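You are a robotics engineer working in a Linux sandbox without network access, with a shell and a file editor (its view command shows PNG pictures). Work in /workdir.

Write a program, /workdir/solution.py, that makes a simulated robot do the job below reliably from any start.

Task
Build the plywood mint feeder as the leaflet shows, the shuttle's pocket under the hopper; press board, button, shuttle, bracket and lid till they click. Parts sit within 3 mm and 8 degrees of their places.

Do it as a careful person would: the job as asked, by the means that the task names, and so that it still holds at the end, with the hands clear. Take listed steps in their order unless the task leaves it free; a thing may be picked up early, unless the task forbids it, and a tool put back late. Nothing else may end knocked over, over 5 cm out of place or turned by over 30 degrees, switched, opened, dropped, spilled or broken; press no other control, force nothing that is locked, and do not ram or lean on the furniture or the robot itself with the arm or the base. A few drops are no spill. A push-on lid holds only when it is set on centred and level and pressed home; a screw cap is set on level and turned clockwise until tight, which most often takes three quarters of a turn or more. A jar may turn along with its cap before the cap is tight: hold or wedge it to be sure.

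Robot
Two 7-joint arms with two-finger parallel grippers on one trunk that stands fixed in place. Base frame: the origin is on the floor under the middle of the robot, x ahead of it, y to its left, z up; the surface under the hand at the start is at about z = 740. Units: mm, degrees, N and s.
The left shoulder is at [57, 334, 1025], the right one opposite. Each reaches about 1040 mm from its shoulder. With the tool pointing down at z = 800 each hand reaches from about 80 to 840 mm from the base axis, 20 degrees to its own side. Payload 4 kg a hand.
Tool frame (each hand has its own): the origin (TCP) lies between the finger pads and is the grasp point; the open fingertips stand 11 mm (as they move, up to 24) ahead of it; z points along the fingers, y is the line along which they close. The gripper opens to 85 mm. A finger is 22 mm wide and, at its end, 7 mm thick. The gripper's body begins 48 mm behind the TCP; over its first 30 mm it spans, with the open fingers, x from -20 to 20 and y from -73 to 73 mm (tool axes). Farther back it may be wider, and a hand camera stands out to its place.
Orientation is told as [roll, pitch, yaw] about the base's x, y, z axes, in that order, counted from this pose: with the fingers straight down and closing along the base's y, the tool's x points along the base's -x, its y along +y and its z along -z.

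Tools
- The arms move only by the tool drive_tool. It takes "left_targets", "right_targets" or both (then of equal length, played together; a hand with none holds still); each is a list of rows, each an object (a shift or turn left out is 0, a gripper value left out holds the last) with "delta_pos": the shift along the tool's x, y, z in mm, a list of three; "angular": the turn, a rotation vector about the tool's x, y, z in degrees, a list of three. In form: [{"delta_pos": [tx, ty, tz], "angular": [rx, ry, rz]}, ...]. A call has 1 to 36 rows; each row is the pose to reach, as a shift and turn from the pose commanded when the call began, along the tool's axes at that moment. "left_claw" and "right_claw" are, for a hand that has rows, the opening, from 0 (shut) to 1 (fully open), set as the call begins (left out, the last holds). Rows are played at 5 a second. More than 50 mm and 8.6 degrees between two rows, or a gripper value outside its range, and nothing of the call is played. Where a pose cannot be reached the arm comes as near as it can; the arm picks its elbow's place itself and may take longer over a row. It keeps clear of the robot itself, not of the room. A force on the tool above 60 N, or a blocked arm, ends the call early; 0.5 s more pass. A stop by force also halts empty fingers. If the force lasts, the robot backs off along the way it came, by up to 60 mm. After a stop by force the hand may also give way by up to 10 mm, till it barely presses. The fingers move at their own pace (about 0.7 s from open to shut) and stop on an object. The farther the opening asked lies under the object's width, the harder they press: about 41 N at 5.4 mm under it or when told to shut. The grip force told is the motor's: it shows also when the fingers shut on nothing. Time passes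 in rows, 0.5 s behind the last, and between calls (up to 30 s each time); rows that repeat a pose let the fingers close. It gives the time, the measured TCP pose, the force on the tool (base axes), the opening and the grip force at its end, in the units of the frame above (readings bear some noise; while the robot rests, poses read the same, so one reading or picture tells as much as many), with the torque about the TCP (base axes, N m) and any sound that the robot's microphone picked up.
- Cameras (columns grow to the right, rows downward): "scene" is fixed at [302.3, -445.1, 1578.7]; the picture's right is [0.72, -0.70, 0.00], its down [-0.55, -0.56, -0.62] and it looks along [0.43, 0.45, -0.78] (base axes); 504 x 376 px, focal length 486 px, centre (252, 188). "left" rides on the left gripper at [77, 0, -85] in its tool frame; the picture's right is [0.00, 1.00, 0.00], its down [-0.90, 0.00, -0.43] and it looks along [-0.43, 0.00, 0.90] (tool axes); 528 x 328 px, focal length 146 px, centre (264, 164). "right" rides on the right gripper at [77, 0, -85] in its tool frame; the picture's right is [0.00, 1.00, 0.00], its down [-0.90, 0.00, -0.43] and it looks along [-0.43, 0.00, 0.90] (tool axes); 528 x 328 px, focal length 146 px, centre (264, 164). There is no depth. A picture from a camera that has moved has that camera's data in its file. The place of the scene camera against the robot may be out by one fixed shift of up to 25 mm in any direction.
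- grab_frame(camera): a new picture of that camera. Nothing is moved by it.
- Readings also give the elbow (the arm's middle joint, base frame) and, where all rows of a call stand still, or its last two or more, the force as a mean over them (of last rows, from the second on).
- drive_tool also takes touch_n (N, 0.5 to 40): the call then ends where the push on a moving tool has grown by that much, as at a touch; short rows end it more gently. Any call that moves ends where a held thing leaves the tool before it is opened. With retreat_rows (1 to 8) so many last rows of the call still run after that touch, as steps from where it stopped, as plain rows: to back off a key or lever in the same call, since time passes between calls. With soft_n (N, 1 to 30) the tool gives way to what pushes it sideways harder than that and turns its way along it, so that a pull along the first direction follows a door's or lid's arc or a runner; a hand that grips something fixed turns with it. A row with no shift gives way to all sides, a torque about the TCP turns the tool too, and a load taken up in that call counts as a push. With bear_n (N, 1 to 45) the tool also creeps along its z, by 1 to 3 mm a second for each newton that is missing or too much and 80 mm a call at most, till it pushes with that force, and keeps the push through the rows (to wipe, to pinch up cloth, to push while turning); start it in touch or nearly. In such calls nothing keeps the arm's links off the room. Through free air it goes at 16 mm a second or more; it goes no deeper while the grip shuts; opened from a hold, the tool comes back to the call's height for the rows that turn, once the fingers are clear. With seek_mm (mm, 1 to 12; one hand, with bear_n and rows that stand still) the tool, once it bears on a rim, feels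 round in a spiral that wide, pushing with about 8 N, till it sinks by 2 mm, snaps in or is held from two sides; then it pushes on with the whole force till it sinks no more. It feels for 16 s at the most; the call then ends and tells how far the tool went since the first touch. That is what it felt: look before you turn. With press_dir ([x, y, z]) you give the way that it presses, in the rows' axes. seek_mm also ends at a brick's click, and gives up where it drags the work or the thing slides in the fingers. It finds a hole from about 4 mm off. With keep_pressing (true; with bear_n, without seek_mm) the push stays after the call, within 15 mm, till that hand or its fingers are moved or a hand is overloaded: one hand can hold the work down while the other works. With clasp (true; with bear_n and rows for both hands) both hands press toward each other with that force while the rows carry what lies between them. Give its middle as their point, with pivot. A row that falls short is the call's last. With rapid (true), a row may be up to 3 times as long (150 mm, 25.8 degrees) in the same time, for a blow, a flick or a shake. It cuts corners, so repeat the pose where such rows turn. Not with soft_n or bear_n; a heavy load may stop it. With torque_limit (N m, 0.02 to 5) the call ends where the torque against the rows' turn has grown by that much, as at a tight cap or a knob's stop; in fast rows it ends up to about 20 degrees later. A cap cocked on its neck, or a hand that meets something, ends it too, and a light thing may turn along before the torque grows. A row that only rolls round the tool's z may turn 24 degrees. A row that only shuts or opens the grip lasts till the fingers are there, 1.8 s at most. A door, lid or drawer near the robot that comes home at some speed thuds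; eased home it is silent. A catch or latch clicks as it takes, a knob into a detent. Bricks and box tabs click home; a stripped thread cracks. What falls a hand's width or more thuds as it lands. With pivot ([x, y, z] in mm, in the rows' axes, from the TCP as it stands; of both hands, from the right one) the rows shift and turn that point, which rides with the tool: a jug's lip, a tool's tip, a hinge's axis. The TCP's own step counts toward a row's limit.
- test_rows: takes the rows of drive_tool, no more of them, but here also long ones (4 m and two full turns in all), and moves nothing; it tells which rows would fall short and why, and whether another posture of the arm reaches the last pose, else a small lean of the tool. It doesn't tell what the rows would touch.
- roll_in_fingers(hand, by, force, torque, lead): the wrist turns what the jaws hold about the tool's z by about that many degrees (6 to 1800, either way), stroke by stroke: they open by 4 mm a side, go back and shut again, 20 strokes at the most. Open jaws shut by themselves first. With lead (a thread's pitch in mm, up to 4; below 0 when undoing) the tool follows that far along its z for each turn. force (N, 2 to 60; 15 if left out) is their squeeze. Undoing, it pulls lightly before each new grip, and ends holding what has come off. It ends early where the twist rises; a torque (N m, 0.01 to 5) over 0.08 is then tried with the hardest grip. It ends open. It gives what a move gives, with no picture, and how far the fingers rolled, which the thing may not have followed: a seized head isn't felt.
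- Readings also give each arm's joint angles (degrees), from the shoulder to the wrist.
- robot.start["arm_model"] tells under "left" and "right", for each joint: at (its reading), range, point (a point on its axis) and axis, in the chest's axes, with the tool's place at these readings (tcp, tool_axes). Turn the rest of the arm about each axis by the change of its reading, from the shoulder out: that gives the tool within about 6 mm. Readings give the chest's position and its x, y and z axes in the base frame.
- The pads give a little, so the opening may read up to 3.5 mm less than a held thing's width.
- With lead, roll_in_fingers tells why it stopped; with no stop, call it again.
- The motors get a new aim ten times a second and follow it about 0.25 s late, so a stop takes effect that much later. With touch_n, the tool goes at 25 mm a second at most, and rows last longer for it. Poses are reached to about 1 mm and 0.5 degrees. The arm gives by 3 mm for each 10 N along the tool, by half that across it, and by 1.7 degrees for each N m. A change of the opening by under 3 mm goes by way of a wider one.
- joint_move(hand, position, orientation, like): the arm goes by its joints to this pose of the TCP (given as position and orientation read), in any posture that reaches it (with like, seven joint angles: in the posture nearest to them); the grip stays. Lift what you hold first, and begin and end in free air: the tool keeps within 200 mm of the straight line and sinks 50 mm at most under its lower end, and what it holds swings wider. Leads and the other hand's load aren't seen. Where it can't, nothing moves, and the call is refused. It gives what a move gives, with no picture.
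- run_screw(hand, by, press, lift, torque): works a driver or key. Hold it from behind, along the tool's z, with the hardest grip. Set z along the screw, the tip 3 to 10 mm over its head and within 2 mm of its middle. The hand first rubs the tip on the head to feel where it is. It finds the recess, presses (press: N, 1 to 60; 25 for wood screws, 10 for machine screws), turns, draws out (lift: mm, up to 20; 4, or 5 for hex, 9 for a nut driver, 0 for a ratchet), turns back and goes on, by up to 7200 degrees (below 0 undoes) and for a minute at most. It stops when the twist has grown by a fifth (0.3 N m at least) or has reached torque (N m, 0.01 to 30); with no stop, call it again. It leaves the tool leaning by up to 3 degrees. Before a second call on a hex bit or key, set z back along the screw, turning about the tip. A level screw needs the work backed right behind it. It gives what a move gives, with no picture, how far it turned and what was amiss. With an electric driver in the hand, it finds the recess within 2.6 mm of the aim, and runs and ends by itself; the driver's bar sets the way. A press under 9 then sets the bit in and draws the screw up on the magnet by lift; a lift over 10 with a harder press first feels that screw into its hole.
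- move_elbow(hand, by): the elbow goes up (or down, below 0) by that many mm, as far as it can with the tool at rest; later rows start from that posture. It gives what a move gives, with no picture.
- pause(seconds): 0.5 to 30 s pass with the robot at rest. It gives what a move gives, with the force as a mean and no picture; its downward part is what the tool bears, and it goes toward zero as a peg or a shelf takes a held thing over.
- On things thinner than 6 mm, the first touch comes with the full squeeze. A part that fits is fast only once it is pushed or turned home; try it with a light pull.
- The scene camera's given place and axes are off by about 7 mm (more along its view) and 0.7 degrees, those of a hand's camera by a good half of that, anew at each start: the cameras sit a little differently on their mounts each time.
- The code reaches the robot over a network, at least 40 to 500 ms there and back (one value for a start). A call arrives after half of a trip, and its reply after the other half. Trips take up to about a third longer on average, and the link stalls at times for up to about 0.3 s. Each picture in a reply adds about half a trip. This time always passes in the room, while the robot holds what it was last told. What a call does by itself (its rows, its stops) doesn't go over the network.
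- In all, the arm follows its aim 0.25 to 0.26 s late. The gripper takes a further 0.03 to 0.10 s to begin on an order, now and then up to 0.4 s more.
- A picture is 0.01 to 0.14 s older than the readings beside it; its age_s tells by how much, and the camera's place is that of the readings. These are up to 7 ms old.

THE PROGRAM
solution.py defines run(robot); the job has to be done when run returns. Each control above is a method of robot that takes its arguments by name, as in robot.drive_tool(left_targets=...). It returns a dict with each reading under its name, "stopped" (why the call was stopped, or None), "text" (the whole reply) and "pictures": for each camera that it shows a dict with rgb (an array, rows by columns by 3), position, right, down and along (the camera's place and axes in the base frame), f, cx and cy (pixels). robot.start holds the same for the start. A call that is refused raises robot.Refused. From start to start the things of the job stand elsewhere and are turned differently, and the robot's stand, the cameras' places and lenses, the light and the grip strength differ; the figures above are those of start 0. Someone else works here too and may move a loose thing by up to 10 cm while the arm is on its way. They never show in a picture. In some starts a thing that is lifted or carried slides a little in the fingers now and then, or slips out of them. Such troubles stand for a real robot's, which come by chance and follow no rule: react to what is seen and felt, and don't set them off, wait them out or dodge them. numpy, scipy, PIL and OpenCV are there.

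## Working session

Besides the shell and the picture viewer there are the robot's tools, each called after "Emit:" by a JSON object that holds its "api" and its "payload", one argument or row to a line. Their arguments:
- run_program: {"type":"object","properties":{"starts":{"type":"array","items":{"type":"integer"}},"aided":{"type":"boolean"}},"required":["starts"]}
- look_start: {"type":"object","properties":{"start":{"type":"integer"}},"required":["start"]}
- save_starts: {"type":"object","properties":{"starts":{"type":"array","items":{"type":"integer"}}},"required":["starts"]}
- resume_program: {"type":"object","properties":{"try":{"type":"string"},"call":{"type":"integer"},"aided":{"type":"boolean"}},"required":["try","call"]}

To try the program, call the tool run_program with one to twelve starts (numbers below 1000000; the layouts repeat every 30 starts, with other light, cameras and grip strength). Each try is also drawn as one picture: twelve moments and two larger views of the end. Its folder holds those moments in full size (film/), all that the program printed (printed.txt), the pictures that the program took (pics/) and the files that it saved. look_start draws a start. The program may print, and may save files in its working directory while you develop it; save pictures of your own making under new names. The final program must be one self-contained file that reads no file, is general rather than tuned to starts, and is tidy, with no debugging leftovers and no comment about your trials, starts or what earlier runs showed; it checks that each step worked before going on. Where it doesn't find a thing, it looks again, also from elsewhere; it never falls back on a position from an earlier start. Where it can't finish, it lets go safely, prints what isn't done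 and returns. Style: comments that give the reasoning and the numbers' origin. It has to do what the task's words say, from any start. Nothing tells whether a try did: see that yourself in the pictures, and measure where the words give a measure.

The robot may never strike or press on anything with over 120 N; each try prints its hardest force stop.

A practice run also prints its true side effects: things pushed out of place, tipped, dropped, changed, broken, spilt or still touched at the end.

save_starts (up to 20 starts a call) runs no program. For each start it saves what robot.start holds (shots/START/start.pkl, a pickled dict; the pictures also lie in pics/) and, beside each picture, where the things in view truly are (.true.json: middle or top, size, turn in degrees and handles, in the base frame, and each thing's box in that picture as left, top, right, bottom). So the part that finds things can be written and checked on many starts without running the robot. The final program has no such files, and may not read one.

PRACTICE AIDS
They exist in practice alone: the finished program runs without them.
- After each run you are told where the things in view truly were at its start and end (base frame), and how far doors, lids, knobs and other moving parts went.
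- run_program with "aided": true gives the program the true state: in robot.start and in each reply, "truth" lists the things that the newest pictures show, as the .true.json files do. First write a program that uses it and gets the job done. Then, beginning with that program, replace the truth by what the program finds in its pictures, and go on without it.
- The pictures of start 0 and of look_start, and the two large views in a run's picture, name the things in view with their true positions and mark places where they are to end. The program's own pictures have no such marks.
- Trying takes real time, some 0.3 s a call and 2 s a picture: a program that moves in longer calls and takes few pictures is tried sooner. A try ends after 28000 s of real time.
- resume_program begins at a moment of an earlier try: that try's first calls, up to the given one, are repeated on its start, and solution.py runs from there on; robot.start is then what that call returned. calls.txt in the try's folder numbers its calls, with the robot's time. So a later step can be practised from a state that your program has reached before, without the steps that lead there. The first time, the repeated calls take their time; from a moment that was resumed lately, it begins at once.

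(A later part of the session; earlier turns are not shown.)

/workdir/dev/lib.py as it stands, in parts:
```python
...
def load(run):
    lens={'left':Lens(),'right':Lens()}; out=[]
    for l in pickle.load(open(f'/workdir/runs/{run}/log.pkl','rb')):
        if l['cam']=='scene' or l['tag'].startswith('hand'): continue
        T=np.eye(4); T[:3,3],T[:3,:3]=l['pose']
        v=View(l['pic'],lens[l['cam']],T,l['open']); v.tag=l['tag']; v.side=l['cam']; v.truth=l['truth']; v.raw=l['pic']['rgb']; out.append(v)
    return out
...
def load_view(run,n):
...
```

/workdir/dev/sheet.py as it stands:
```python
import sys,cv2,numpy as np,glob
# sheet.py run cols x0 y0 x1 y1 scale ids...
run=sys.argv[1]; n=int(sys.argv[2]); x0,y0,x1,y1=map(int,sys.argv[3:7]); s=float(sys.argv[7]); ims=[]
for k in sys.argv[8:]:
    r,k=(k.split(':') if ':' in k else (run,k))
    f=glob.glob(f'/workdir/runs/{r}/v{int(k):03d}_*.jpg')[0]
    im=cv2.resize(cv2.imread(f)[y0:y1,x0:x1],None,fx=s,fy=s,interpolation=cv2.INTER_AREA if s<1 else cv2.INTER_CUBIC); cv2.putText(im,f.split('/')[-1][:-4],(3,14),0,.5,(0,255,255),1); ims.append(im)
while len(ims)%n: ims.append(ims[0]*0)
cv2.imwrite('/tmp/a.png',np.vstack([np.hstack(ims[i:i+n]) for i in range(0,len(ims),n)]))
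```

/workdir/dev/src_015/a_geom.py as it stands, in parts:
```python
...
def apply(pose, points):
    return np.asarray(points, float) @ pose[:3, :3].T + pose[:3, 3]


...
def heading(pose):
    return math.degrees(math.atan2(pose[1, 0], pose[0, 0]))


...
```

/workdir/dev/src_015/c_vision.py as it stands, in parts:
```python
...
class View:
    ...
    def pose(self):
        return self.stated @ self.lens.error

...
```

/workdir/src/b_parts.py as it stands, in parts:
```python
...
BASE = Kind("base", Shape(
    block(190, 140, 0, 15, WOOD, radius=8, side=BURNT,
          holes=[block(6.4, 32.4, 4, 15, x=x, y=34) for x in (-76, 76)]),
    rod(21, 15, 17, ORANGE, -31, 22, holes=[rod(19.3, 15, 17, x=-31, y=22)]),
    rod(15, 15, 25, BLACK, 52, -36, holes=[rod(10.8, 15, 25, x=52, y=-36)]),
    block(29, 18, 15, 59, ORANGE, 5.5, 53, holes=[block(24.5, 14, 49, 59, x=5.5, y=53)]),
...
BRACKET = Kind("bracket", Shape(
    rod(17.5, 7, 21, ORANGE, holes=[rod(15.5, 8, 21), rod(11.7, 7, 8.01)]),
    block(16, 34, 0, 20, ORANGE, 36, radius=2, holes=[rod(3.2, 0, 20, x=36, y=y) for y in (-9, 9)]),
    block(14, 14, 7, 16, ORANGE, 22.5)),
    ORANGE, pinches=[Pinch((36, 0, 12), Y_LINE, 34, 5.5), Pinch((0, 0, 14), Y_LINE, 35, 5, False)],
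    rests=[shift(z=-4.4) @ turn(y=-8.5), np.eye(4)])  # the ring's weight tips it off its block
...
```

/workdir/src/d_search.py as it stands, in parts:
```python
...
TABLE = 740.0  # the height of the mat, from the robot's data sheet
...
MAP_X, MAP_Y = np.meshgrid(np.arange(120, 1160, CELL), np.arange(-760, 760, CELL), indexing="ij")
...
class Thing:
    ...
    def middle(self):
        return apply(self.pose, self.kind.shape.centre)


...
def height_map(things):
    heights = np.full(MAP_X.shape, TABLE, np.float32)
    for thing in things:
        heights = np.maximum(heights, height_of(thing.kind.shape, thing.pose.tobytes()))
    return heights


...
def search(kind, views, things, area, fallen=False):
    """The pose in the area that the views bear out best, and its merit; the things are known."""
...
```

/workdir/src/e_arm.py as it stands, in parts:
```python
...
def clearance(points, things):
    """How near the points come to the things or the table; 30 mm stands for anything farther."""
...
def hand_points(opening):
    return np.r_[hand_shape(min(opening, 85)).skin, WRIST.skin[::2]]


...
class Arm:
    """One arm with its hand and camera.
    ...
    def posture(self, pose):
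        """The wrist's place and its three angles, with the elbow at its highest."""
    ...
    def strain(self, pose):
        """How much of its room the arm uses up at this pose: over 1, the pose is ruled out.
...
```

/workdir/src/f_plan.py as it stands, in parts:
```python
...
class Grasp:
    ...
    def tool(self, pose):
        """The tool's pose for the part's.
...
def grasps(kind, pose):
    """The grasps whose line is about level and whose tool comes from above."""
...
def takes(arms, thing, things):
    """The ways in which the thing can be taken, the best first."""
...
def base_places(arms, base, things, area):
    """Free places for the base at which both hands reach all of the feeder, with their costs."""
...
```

View /tmp/a.png

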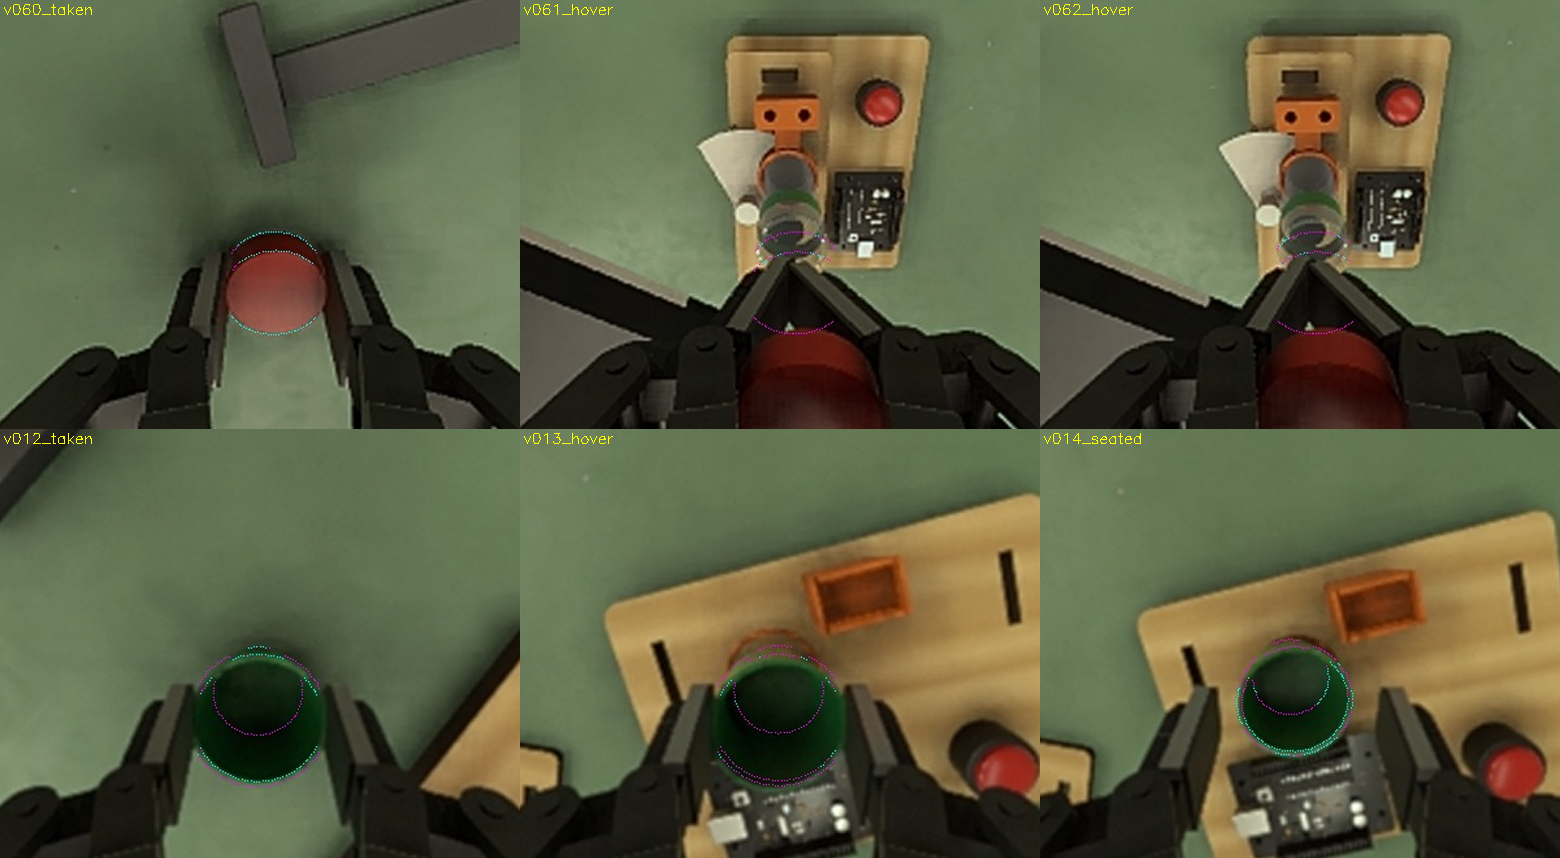

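```bash
cd /workdir && grep -E "confirm|find again|TROUBLE|set down|take " runs/016_start16/log.txt | grep -i -E "button" | cut -c1-170; echo; grep -E "confirm|find again|TROUBLE|set down|take |seated" runs/016_start14/log.txt | grep -E "wall|tube|base" | head -27| cut -c1-190; echo;  grep -E "confirm|find again|TROUBLE|set down|take |opening|seated" runs/016_start18/log.txt | grep -E "wall|opening" | head -22| cut -c1-170
```

```text
(v8)(v9)[200/85] confirm button [0.0] moved [0.3 0. ] True <T [ 3.5 73.8 -0.5] y0 t0/0>
(v10)[200/85] TROUBLE the button is not where it was
[226/96] find again button [0.72, 0.0] (array([441.9,  81.3, 740. ]), 0, 0) <T [ 0.1  0.7 -0.5] y0 t0/0>
(v11)(v12)(v13)[245/102] confirm button [0.0] moved [0. 0.] False <T [ 0.1  0.7 -0.5] y0 t0/0>
(v14)[245/102] TROUBLE the button is not where it was
[271/112] find again button [0.77, 0.78] (array([441.7,  81. , 739.1]), -3, 1) <T [0.2 0.8 0.4] y0 t0/1>
(v15)(v16)(v17)[290/118] confirm button [0.0] moved [0. 0.] False <T [0.2 0.8 0.4] y0 t0/1>
(v18)[290/118] TROUBLE the button is not where it was
[314/128] find again button [0.75, 0.78] (array([441.8,  81.1, 738.5]), -5, 1) <T [0.2 0.8 1. ] y0 t0/1>
(v19)(v20)(v21)[335/134] confirm button [0.69] moved [1.3 0. ] False <T [ 1.2 -0.1  1. ] y0 t0/1>
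(v22)[340/137] take button right tilt 0 good True askew False off [ 0.  -0.9  0.3]

(v19)(v20)[264/128] confirm wall [0.71] moved [0.7 0.8] False <T [ 0.1  0.2 -0. ] y0 t0/1>
(v21)[269/131] take wall left tilt 15 good True askew False off [0.  0.6 0.6]
[289/144]   seated wall 0.71 misfit 0.21 [-0.2  0.8 -0.4] [0.5 0.5 0.2] <T [-0.4  0.   0.4] y0 t0/1> <T [-0.4  0.5  0. ] y0 t0/0>
(v24)(v25)[295/146] confirm wall [0.73] moved [1.1 0.5] False <T [-0.2 -0.  -0.4] y0 t0/0>
(v26)[299/148] take wall left tilt 15 good True askew False off [-0.3  0.6  0.9]
[309/155] set down wall lean 0 off [ 3.2  1.1 18.1] force [ 0.3 -0.1  2.3]
[312/158] confirm wall [0.11] moved [5.7 1.7] False <T [  5.7 -33.3 -36. ] y2 t90/1>
(v29)[312/158] TROUBLE the wall is not where it was
[330/166] find again wall [0.09, 0.1, 0.94] (array([602.9,  65.1, 743.2]), 104, 90) <T [ 0.3 -0.2 -0.4] y-13 t90/90>
(v30)(v31)(v32)[351/172] confirm wall [0.93] moved [0.3 0.4] False <T [ 0.5 -0.2 -0.5] y39 t90/90>
(v33)[354/174] take wall right tilt -60 good False askew False off [ 0.1 -0.2 -0.2]
(v35)[370/182] set down wall lean 0 off [-0.6  1.4  0.6] force [-0.8  0.5  2.7]
[374/185] confirm wall [0.01] moved [4.5 1.9] False <T [ -3.6 -40.6 -36. ] y2 t90/1>
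(v36)[374/185] TROUBLE the wall is not where it was
[400/195] find again wall [0.11, 0.1, 0.93] (array([539.4,  78.1, 742.6]), 64, 90) <T [-0.4 -0.1  0.2] y26 t90/90>
(v37)(v38)(v39)[413/198] confirm wall [0.84] moved [0.3 0.4] False <T [-0.5 -0.2  0.2] y-71 t90/90>
(v40)[416/200] take wall left tilt 75 good False askew False off [-0.9 -0.6  0.4]
(v42)[428/207] set down wall lean 0 off [-0.2 -0.9  0.7] force [0.  1.  3.9]
[432/210] confirm wall [0.0] moved [0. 0.] False <T [ 20.2  34.9 -36. ] y0 t90/0>
(v43)[432/210] TROUBLE the wall is not where it was
[448/218] find again wall [0.09, 0.06, 0.93] (array([540. ,  39.8, 742.7]), -90, 90) <T [0.6 0.3 0.2] y-30 t90/90>
(v44)(v45)(v46)[456/220] confirm wall [0.79] moved [0.7 1. ] False <T [0.4 0.3 0.1] y-2 t90/91>
(v47)[460/223] take wall left tilt 60 good False askew False off [ 0.6 -0.9 -1. ]
(v49)[472/230] set down wall lean 0 off [-1.3  0.5  0.2] force [-0.5  0.2  4.3]
[475/233] confirm wall [0.04] moved [6.9 4.3] False <T [-16.8 -31.5 -36. ] y3 t90/3>
(v50)[475/233] TROUBLE the wall is not where it was
[497/242] find again wall [0.1, 0.07, 0.93] (array([558.3,  78.7, 742.9]), 67, 90) <T [ 0.3  0.  -0. ] y-7 t90/90>

(v19)(v20)[253/129] confirm wall [0.7] moved [0.8 0.5] False <T [-0.5 -0.1 -0.7] y0 t0/0>
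(v21)[257/131] take wall left tilt 0 good True askew False off [0.4 0.  0.7]
[278/144] find again wall [0.2, 0.09, 0.21] (array([615.4, 158.4, 766.6]), 19, 104) <T [-3.  -1.2 20.8] y71 t52/104>
(v23)(v24)(v25)[334/173] find again wall [0.12, 0.09, 0.21] (array([614.1, 159.3, 766.1]), 9, 103) <T [-2.1 -1.1 20.6] y81 t52/103>
(v26)(v27)(v28)[334/173] TROUBLE the wall was not found
[359/180] find again wall [0.19, 0.06, 0.19] (array([650.1, 184.4, 740.3]), 89, 3) <T [  0.4 -15.7  -1.2] y1 t52/3>
(v29)(v30)(v31)[416/209] find again wall [0.13, 0.06, 0.2] (array([610.6, 151. , 756.1]), 154, 87) <T [ 3.1 -0.5 19.8] y-64 t52/87>
(v32)(v33)(v34)[416/209] TROUBLE the wall was not found
[441/216] find again wall [0.19, 0.08, 0.22] (array([615.5, 158.8, 764.9]), 8, 103) <T [-3.1 -1.7 22.1] y82 t52/103>
(v35)(v36)(v37)[497/245] find again wall [0.15, 0.08, 0.37] (array([652.6, 126.1, 783.3]), 105, 106) <T [-1.4  3.6  5.7] y-15 t52/106>
(v38)(v39)(v40)[514/248] confirm wall [0.31] moved [3.2 8.4] False <T [-3.5 -4.5 -1.3] y0 t10/8>
[519/251] take wall left tilt 0 good True askew False off [ -2.9   1.1 -20.2]
[519/251] TROUBLE the fingers did not get round the wall
[537/260] find again wall [0.47, 0.15, 0.13] (array([650.1, 141.3, 745.4]), 89, 10) <T [-0.2  0.3 -0.8] y1 t10/10>
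(v42)(v43)(v44)[550/263] confirm wall [0.53] moved [0.4 1. ] False <T [-0.5  0.3 -0.8] y-0 t10/10>
(v45)[554/265] take wall left tilt 15 good False askew False off [0.3 1.1 0.9]
[580/284]   seated wall 0.64 misfit 0.15 [-0.7 -0.4  0.1] [ 0.   1.  -0.6] <T [-0.3  0.3 -0.1] y0 t0/1> <T [ 0.1  0.1 -0. ] y-0 t0/0>
(v48)(v49)[590/287] confirm wall [0.22] moved [2.9 7. ] False <T [ -2.   -3.7 -14.2] y-33 t90/108>
(v50)[590/287] TROUBLE the wall is not where it was
[612/296] find again wall [0.11, 0.63] (array([649.8, 120.3, 758.3]), -106, 89) <T [-0.7  1.7 -1. ] y16 t90/89>
(v51)(v52)(v53)[618/298] confirm wall [0.52] moved [1.  1.1] False <T [-0.6  0.8 -0.7] y-81 t90/90>
(v54)[623/301] take wall left tilt 60 good False askew False off [-0.4 -0.2  0.4]
```

```bash
cd /workdir && cat > dev/seated.py <<'EOF'
import re,sys,glob,numpy as np
from collections import defaultdict
np.set_printoptions(precision=1,suppress=True,linewidth=200)
D=defaultdict(list); F=defaultdict(list)
for f in sorted(sum([glob.glob(f'/workdir/runs/{a}*/log.txt') for a in sys.argv[1:]],[])):
    for l in open(f):
        m=re.search(r'seated (\w+) (\S+) misfit (\S+) \[(.*?)\] \[(.*?)\] <T \[(.*?)\] y(\S+) t(\d+)/(\d+)',l)
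        if m: D[m[1]].append([float(m[2]),float(m[3]),*map(float,m[6].split()),float(m[7]),int(m[9])-int(m[8])])
        m=re.search(r'FINAL (\w+) True <T \[(.*?)\] y(\S+) t(\d+)',l)
        if m and np.linalg.norm(np.array(m[2].split(),float))<20: F[m[1]].append([*map(float,m[2].split()),float(m[3]),int(m[4])])
for k,v in D.items():
    v=np.array(v); print(k,len(v),'merit',np.sort(v[:,0])[:4].tolist(),np.median(v[:,0]).round(2),'misfit',np.sort(v[:,1])[::-1][:4].tolist(),'err max',np.abs(v[:,2:]).max(0),'z mean',v[:,4].mean().round(1))
for k,v in F.items():
    v=np.array(v); print('final',k,len(v),'mean',v.mean(0),'max',np.abs(v).max(0))
EOF
python3 dev/seated.py 016
```

```text
board 12 merit [0.54, 0.59, 0.6, 0.61] 0.62 misfit [0.48, 0.35, 0.27, 0.26] err max [1.4 1.1 1.1 0.  1. ] z mean 0.5
button 12 merit [0.62, 0.65, 0.67, 0.68] 0.7 misfit [0.7, 0.66, 0.6, 0.47] err max [0.7 1.1 1.1 0.  3. ] z mean 0.4
cup 12 merit [0.39, 0.43, 0.44, 0.47] 0.48 misfit [0.78, 0.7, 0.68, 0.58] err max [0.9 1.1 2.  0.  1. ] z mean 1.1
servo 12 merit [0.45, 0.51, 0.53, 0.53] 0.55 misfit [0.53, 0.49, 0.41, 0.39] err max [0.8 1.1 1.1 3.  4. ] z mean 0.4
wall 23 merit [0.64, 0.68, 0.69, 0.7] 0.79 misfit [0.31, 0.29, 0.28, 0.26] err max [0.8 1.  0.9 1.  1. ] z mean -0.2
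deck 11 merit [0.8, 0.81, 0.84, 0.86] 0.86 misfit [0.34, 0.28, 0.21, 0.2] err max [0.8 0.9 0.7 0.  1. ] z mean -0.2
shuttle 11 merit [0.64, 0.64, 0.65, 0.68] 0.71 misfit [0.48, 0.4, 0.35, 0.32] err max [0.7 1.3 0.6 1.  2. ] z mean 0.1
bracket 10 merit [0.45, 0.5, 0.52, 0.55] 0.6 misfit [0.33, 0.32, 0.29, 0.24] err max [0.9 1.  0.4 1.  2. ] z mean -0.2
tube 10 merit [0.22, 0.28, 0.3, 0.34] 0.34 misfit [0.66, 0.63, 0.61, 0.53] err max [1.1 1.8 1.3 0.  2. ] z mean -0.3
lid 2 merit [0.47, 0.7] 0.58 misfit [2.7, 1.16] err max [  1.    1.1   2.9   0.  177. ] z mean 1.5
final board 12 mean [ 0.   0.3  0.  -0.3  0. ] max [1.  1.3 0.  1.  0. ]
final button 12 mean [ 0.1 -0.   1.5  0.   0. ] max [0.6 0.6 1.5 0.  0. ]
final cup 12 mean [0.2 0.6 0.3 0.  0.9] max [1.2 1.6 2.  0.  6. ]
final servo 11 mean [0.4 0.2 1.  0.1 0.1] max [0.9 1.  1.  1.  1. ]
final wall 23 mean [ 0.2  0.   0.  -0.2  0. ] max [1.1 1.4 0.  1.  0. ]
final deck 11 mean [ 0.4 -0.1  0.  -0.3  0. ] max [1.5 1.2 0.  1.  0. ]
final shuttle 11 mean [0.5 0.8 0.6 0.6 0.1] max [1.2 2.  0.6 3.  1. ]
final bracket 10 mean [-0.3 -0.3 -0.1  0.5  1.9] max [ 5.4  2.2  2.5  1.  11. ]
final tube 2 mean [-0.7 -1.1 -0.5  0.   0.5] max [2.4 1.6 1.  0.  1. ]
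final lid 1 mean [ 1.  -1.6  0.6  0.   0. ] max [1.  1.6 0.6 0.  0. ]
```

```bash
cd /workdir && python3 dev/sheet.py 016_start16 3 228 60 828 560 1.0 14 18 22 016_start18:23 016_start18:25 016_start18:51; grep -E "found" runs/016_start16/log.txt | cut -d' ' -f3- | tr '\n' ';'; grep -E "opening|take wall" runs/016_start18/log.txt | sed -n 4,9p | cut -c1-120
```

```text
base 0.46;deck 0.82;wall 0.46;wall 0.45;rack 0.60;board 0.54;deck stand 0.44;cup 0.43;tube 0.56;shuttle 0.73;bracket 0.54;button 0.72;lid 0.78;servo 0.47;bracket pad 0.49;(v54)[623/301] take wall left tilt 60 good False askew False off [-0.4 -0.2  0.4]
[624/302]   opening 67.4 for 58
(v58)[657/316] take wall left tilt 60 good False askew False off [ 0.9  0.5 -0.2]
[659/317]   opening 68.0 for 58
(v62)[692/332] take wall left tilt 60 good False askew False off [ 0.6  0.5 -0. ]
[694/333]   opening 67.7 for 58
```

View /tmp/a.png

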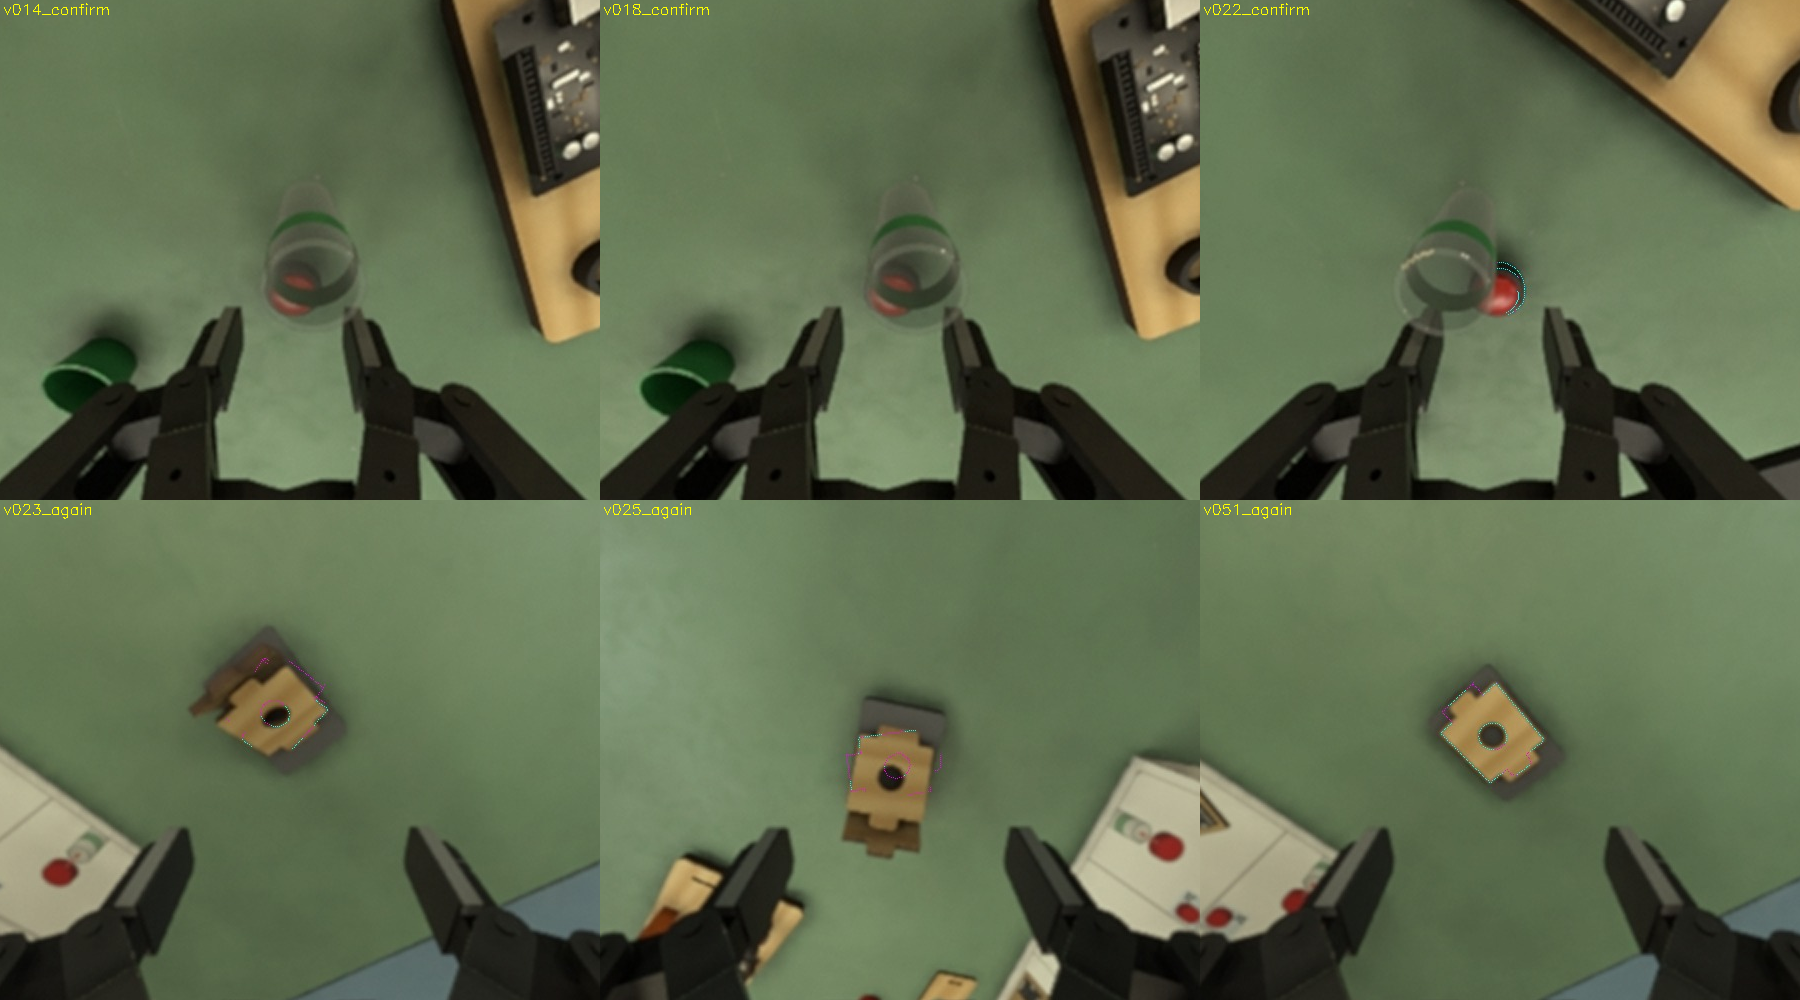

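```bash
cd /workdir && cat >> dev/lib.py <<'EOF'
def dummy_arms(s=0):
    class R: pass
    r=R(); r.start=pickle.load(open(f'/workdir/shots/{s}/start.pkl','rb')); return [Arm(r,'left'),Arm(r,'right')]
AREA=(MAP_X>285)&(MAP_X<1010)&(np.abs(MAP_Y)<600)
def last_view(run): return int(sorted(glob.glob(f'/workdir/runs/{run}/v*.pkl'))[-1].split('/v')[-1][:3])
def top_map(things,path='/tmp/a.png',extra=()):
    h=height_map(things); im=cv2.applyColorMap(np.uint8(np.clip((h-TABLE)*2+(h>TABLE+.5)*60,0,255)),cv2.COLORMAP_TURBO)[::-1,::-1]
    im=cv2.resize(im,None,fx=2,fy=2,interpolation=0)
    for t in things: cv2.putText(im,t.kind.name[:7],(int((760-t.middle[1])/2),int((1160-t.middle[0])/2)),0,.35,(255,255,255),1)
    return im
EOF
cat > /tmp/t1.py <<'EOF'
exec(open('/workdir/dev/lib.py').read())
arms=dummy_arms()
v=load_view('016_start17',last_view('016_start17')); br=[t for t in v.things if t.kind is BRACKET][0]
print(br.pose.round(2)); ims=[top_map(v.things)]
for g in grasps(BRACKET,br.pose):
    T=g.tool(br.pose); a=arms[1]
    if abs(g.tilt)<50: print(g.pinch.good,g.frame[:3,1],g.tilt,round(a.strain(T),2),np.round(a.posture(T)[1:]),{t.kind.name:round(clearance(apply(T,hand_points(48)),[t]),1) for t in v.things if clearance(apply(T,hand_points(48)),[t])<2})
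v=load_view('016_start14',1); base=[t for t in v.things if t.kind is BASE][0]; ims.append(top_map(v.things))
pl=base_places(arms,base,v.things,AREA); tk=takes(arms,base,v.things); print(len(pl),len(tk),[(round(c,1),p[:2,3],round(heading(p))) for c,p in pl[:5]])
cv2.imwrite('/tmp/a.png',np.hstack(ims))
EOF
python3 /tmp/t1.py
```

```text
[[  -0.03    1.     -0.01  820.54]
 [  -0.99   -0.03    0.15 -213.06]
 [   0.15    0.01    0.99  735.32]
 [   0.      0.      0.      1.  ]]
True [0. 1. 0.] -45 1.62 [841. -50. 107.  70.] {'leaflet': np.float64(-4.0), 'base': np.float64(-4.0), 'deck': np.float64(-4.0), 'wall': np.float64(-4.0), 'rack': np.float64(-4.0), 'board': np.float64(-4.0), 'deck stand': np.float64(-4.0), 'cup': np.float64(-4.0), 'tube': np.float64(-4.0), 'shuttle': np.float64(-4.0), 'bracket': np.float64(-4.0), 'button': np.float64(-4.0), 'lid': np.float64(-4.0), 'servo': np.float64(-4.0), 'bracket pad': np.float64(-4.0)}
True [0. 1. 0.] -30 1.48 [813. -37. 102.  72.] {}
True [0. 1. 0.] -15 1.36 [789. -23.  98.  75.] {}
True [0. 1. 0.] 0 1.26 [770.  -9.  95.  79.] {}
True [0. 1. 0.] 15 1.2 [758.   6.  93.  84.] {}
True [0. 1. 0.] 30 1.18 [755.  21.  92.  90.] {}
True [0. 1. 0.] 45 1.21 [759.  36.  93.  96.] {}
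True [ 0. -1.  0.] -45 1.21 [759.  36.  93. -84.] {}
True [ 0. -1.  0.] -30 1.18 [755.  21.  92. -90.] {}
True [ 0. -1.  0.] -15 1.2 [758.   6.  93. -96.] {}
True [ 0. -1.  0.] 0 1.26 [ 770.   -9.   95. -101.] {}
True [ 0. -1.  0.] 15 1.36 [ 789.  -23.   98. -105.] {}
True [ 0. -1.  0.] 30 1.48 [ 813.  -37.  102. -108.] {}
True [ 0. -1.  0.] 45 1.62 [ 841.  -50.  107. -110.] {}
False [0. 1. 0.] -45 1.71 [858. -49. 109.  68.] {'leaflet': np.float64(-7.1), 'base': np.float64(-7.1), 'deck': np.float64(-7.1), 'wall': np.float64(-7.1), 'rack': np.float64(-7.1), 'board': np.float64(-7.1), 'deck stand': np.float64(-7.1), 'cup': np.float64(-7.1), 'tube': np.float64(-7.1), 'shuttle': np.float64(-7.1), 'bracket': np.float64(-7.1), 'button': np.float64(-7.1), 'lid': np.float64(-7.1), 'servo': np.float64(-7.1), 'bracket pad': np.float64(-7.1)}
False [0. 1. 0.] -30 1.55 [827. -36. 104.  70.] {}
False [0. 1. 0.] -15 1.41 [800. -23.  99.  73.] {}
False [0. 1. 0.] 0 1.3 [778.  -9.  95.  77.] {}
False [0. 1. 0.] 15 1.22 [762.   6.  92.  82.] {}
False [0. 1. 0.] 30 1.19 [755.  21.  91.  88.] {}
False [0. 1. 0.] 45 1.19 [756.  36.  91.  94.] {}
False [ 0. -1.  0.] -45 1.19 [756.  36.  91. -86.] {}
False [ 0. -1.  0.] -30 1.19 [755.  21.  91. -92.] {}
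False [ 0. -1.  0.] -15 1.22 [762.   6.  92. -98.] {}
False [ 0. -1.  0.] 0 1.3 [ 778.   -9.   95. -103.] {}
False [ 0. -1.  0.] 15 1.41 [ 800.  -23.   99. -107.] {}
False [ 0. -1.  0.] 30 1.55 [ 827.  -36.  104. -110.] {}
False [ 0. -1.  0.] 45 1.71 [ 858.  -49.  109. -112.] {}
0 23 []
```

View /tmp/a.png

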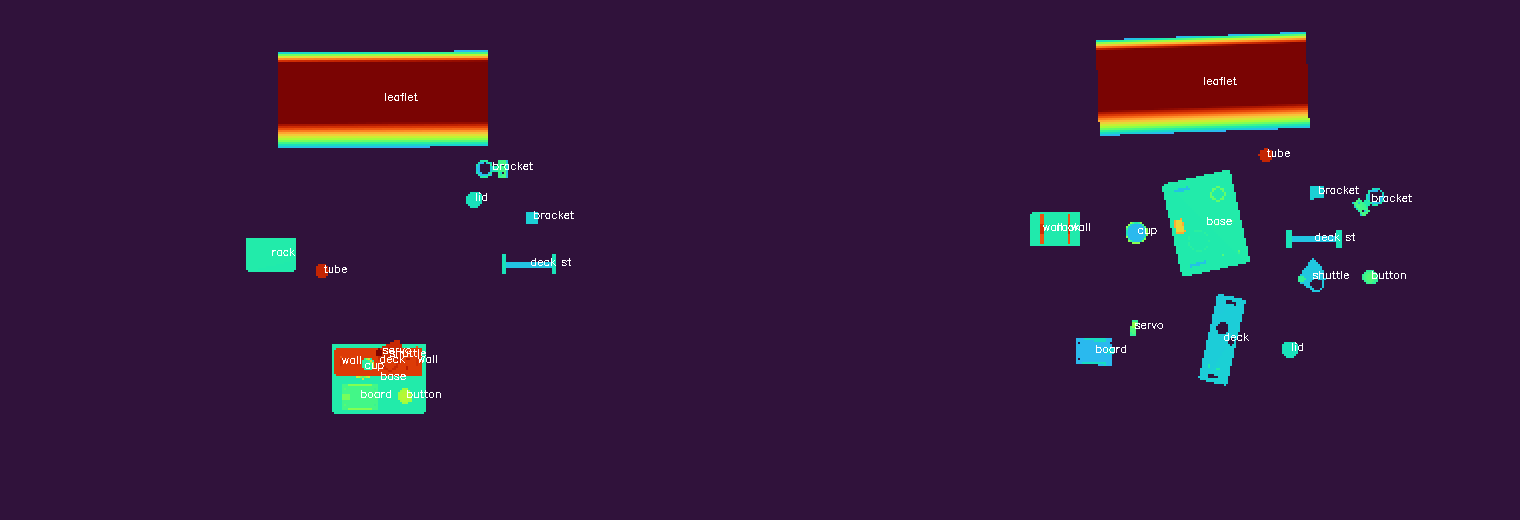

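```bash
cd /workdir && python3 - <<'EOF'
import re,glob,numpy as np
from collections import defaultdict
np.set_printoptions(precision=1,suppress=True,linewidth=200)
D=defaultdict(list)
for f in sorted(glob.glob('runs/016*/log.txt')):
    for l in open(f):
        m=re.search(r'confirm (\w+) \[(.*?)\] moved \[(.*?)\] (\w+) <T \[(.*?)\] y(\S+) t(\d+)/(\d+)',l)
        if m:
            w=max(map(float,m[2].split(','))); T=np.array(m[5].split(),float)
            if np.linalg.norm(T)>2 or m[4]=='True' or w<.4: 
                if m[1] not in('wall','lid'): print(f[9:-8],l[l.index('['):].strip()[:110])
            else: D[m[1]].append([w,*T])
for k,v in D.items(): v=np.array(v); print(k,len(v),np.sort(v[:,0])[:3].tolist(),np.median(v[:,0]),v[:,1:].std(0))
EOF
grep -E "again lid|seated lid" runs/016_start15/log.txt runs/016_start7/log.txt | head -5 | cut -c1-220; grep -E "confirm lid" -A1 runs/016_start15/log.txt | grep -o "^(v[0-9]*)" | tr -d '\n'
```

```text
start13 [432/225] confirm deck [0.52, 0.46] moved [3.  3.1] True <T [-2.4  3.  -7.9] y-0 t0/17>
start14 [193/86] confirm cup [0.37] moved [1.5 0. ] False <T [-0.2 -0.1  0. ] y0 t0/0>
start16 [200/85] confirm button [0.0] moved [0.3 0. ] True <T [ 3.5 73.8 -0.5] y0 t0/0>
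start16 [245/102] confirm button [0.0] moved [0. 0.] False <T [ 0.1  0.7 -0.5] y0 t0/0>
start16 [290/118] confirm button [0.0] moved [0. 0.] False <T [0.2 0.8 0.4] y0 t0/1>
start16 [577/268] confirm deck [0.75, 0.6] moved [1.3 4. ] False <T [-0.7  1.1 -2.5] y-0 t0/2>
start16 [580/270] confirm deck [0.82, 0.68] moved [0.8 2.2] False <T [-0.6  1.  -1.7] y-0 t0/1>
start18 [191/90] confirm cup [0.37] moved [1.7 0. ] False <T [-0.4 -0.2  0. ] y0 t0/0>
start6 [232/83] confirm button [0.0] moved [0. 0.] True <T [-87.7  12.   -0.5] y0 t0/0>
start6 [568/256] confirm tube [0.24] moved [1.2 0. ] False <T [-0.1  0.2 -0.5] y0 t0/0>
start6 [598/268] confirm tube [0.32] moved [0.4 0. ] False <T [-0.2 -0.2 -0. ] y0 t0/0>
start8 [216/98] confirm cup [0.0] moved [3.3 0. ] True <T [52.2 11.1  0. ] y0 t0/0>
start8 [248/109] confirm cup [0.58] moved [2.4 0. ] False <T [-3.3 -1.6  3.4] y0 t0/1>
base 17 [0.68, 0.69, 0.71] 0.79 [0.4 0.5 0. ]
board 15 [0.54, 0.64, 0.64] 0.69 [0.4 0.4 0. ]
button 13 [0.64, 0.67, 0.69] 0.73 [0.5 0.3 0.4]
cup 9 [0.41, 0.42, 0.43] 0.46 [0.5 0.4 0. ]
servo 14 [0.57, 0.59, 0.6] 0.67 [0.3 0.6 0. ]
wall 46 [0.51, 0.51, 0.52] 0.77 [0.3 0.5 0.3]
deck 12 [0.78, 0.82, 0.82] 0.86 [0.3 0.5 0.5]
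shuttle 11 [0.53, 0.57, 0.58] 0.68 [0.6 0.7 0. ]
bracket 12 [0.56, 0.56, 0.56] 0.58 [0.5 0.4 0.3]
tube 11 [0.44, 0.52, 0.53] 0.59 [0.4 0.3 0. ]
lid 23 [0.41, 0.42, 0.42] 0.45 [0.5 0.4 0. ]
runs/016_start15/log.txt:[718/384] find again lid [0.76, 0.8] (array([516.8, -23.4, 737.1]), 39, 2) <T [-0.  -0.7  3. ] y0 t180/2>
runs/016_start15/log.txt:[968/536]   seated lid 0.47 misfit 2.70 [ 2.8 -5.2  5.7] [-1.3 -1.7  0.3] <T [1.  1.1 2.9] y0 t179/2> <T [ 6.4 -0.7  8.6] y0 t179/0>
runs/016_start15/log.txt:[986/543] find again lid [0.04, 0.51, 0.16] (array([425.9, 114.5, 910.5]), 43, 5) <T [-0.4  0.6  1.6] y0 t179/5>
runs/016_start15/log.txt:[1262/709] find again lid [0.69, 0.1] (array([571.1,  14.1, 740. ]), 0, 0) <T [-1.1 -0.1  0.1] y0 t180/0>
runs/016_start7/log.txt:[619/365]   seated lid 0.70 misfit 1.16 [-2.8  1.7 -0.5] [-3.4  0.7 -0.4] <T [-0.1 -0.4  0.1] y0 t1/4> <T [-3.2  1.1 -0.4] y0 t1/0>
(v59)(v70)(v71)(v74)(v85)(v86)(v98)(v101)(v112)(v113)(v124)(v125)(v127)(v130)(v141)(v142)(v153)(v154)(v165)(v166)(v177)(v178)
```

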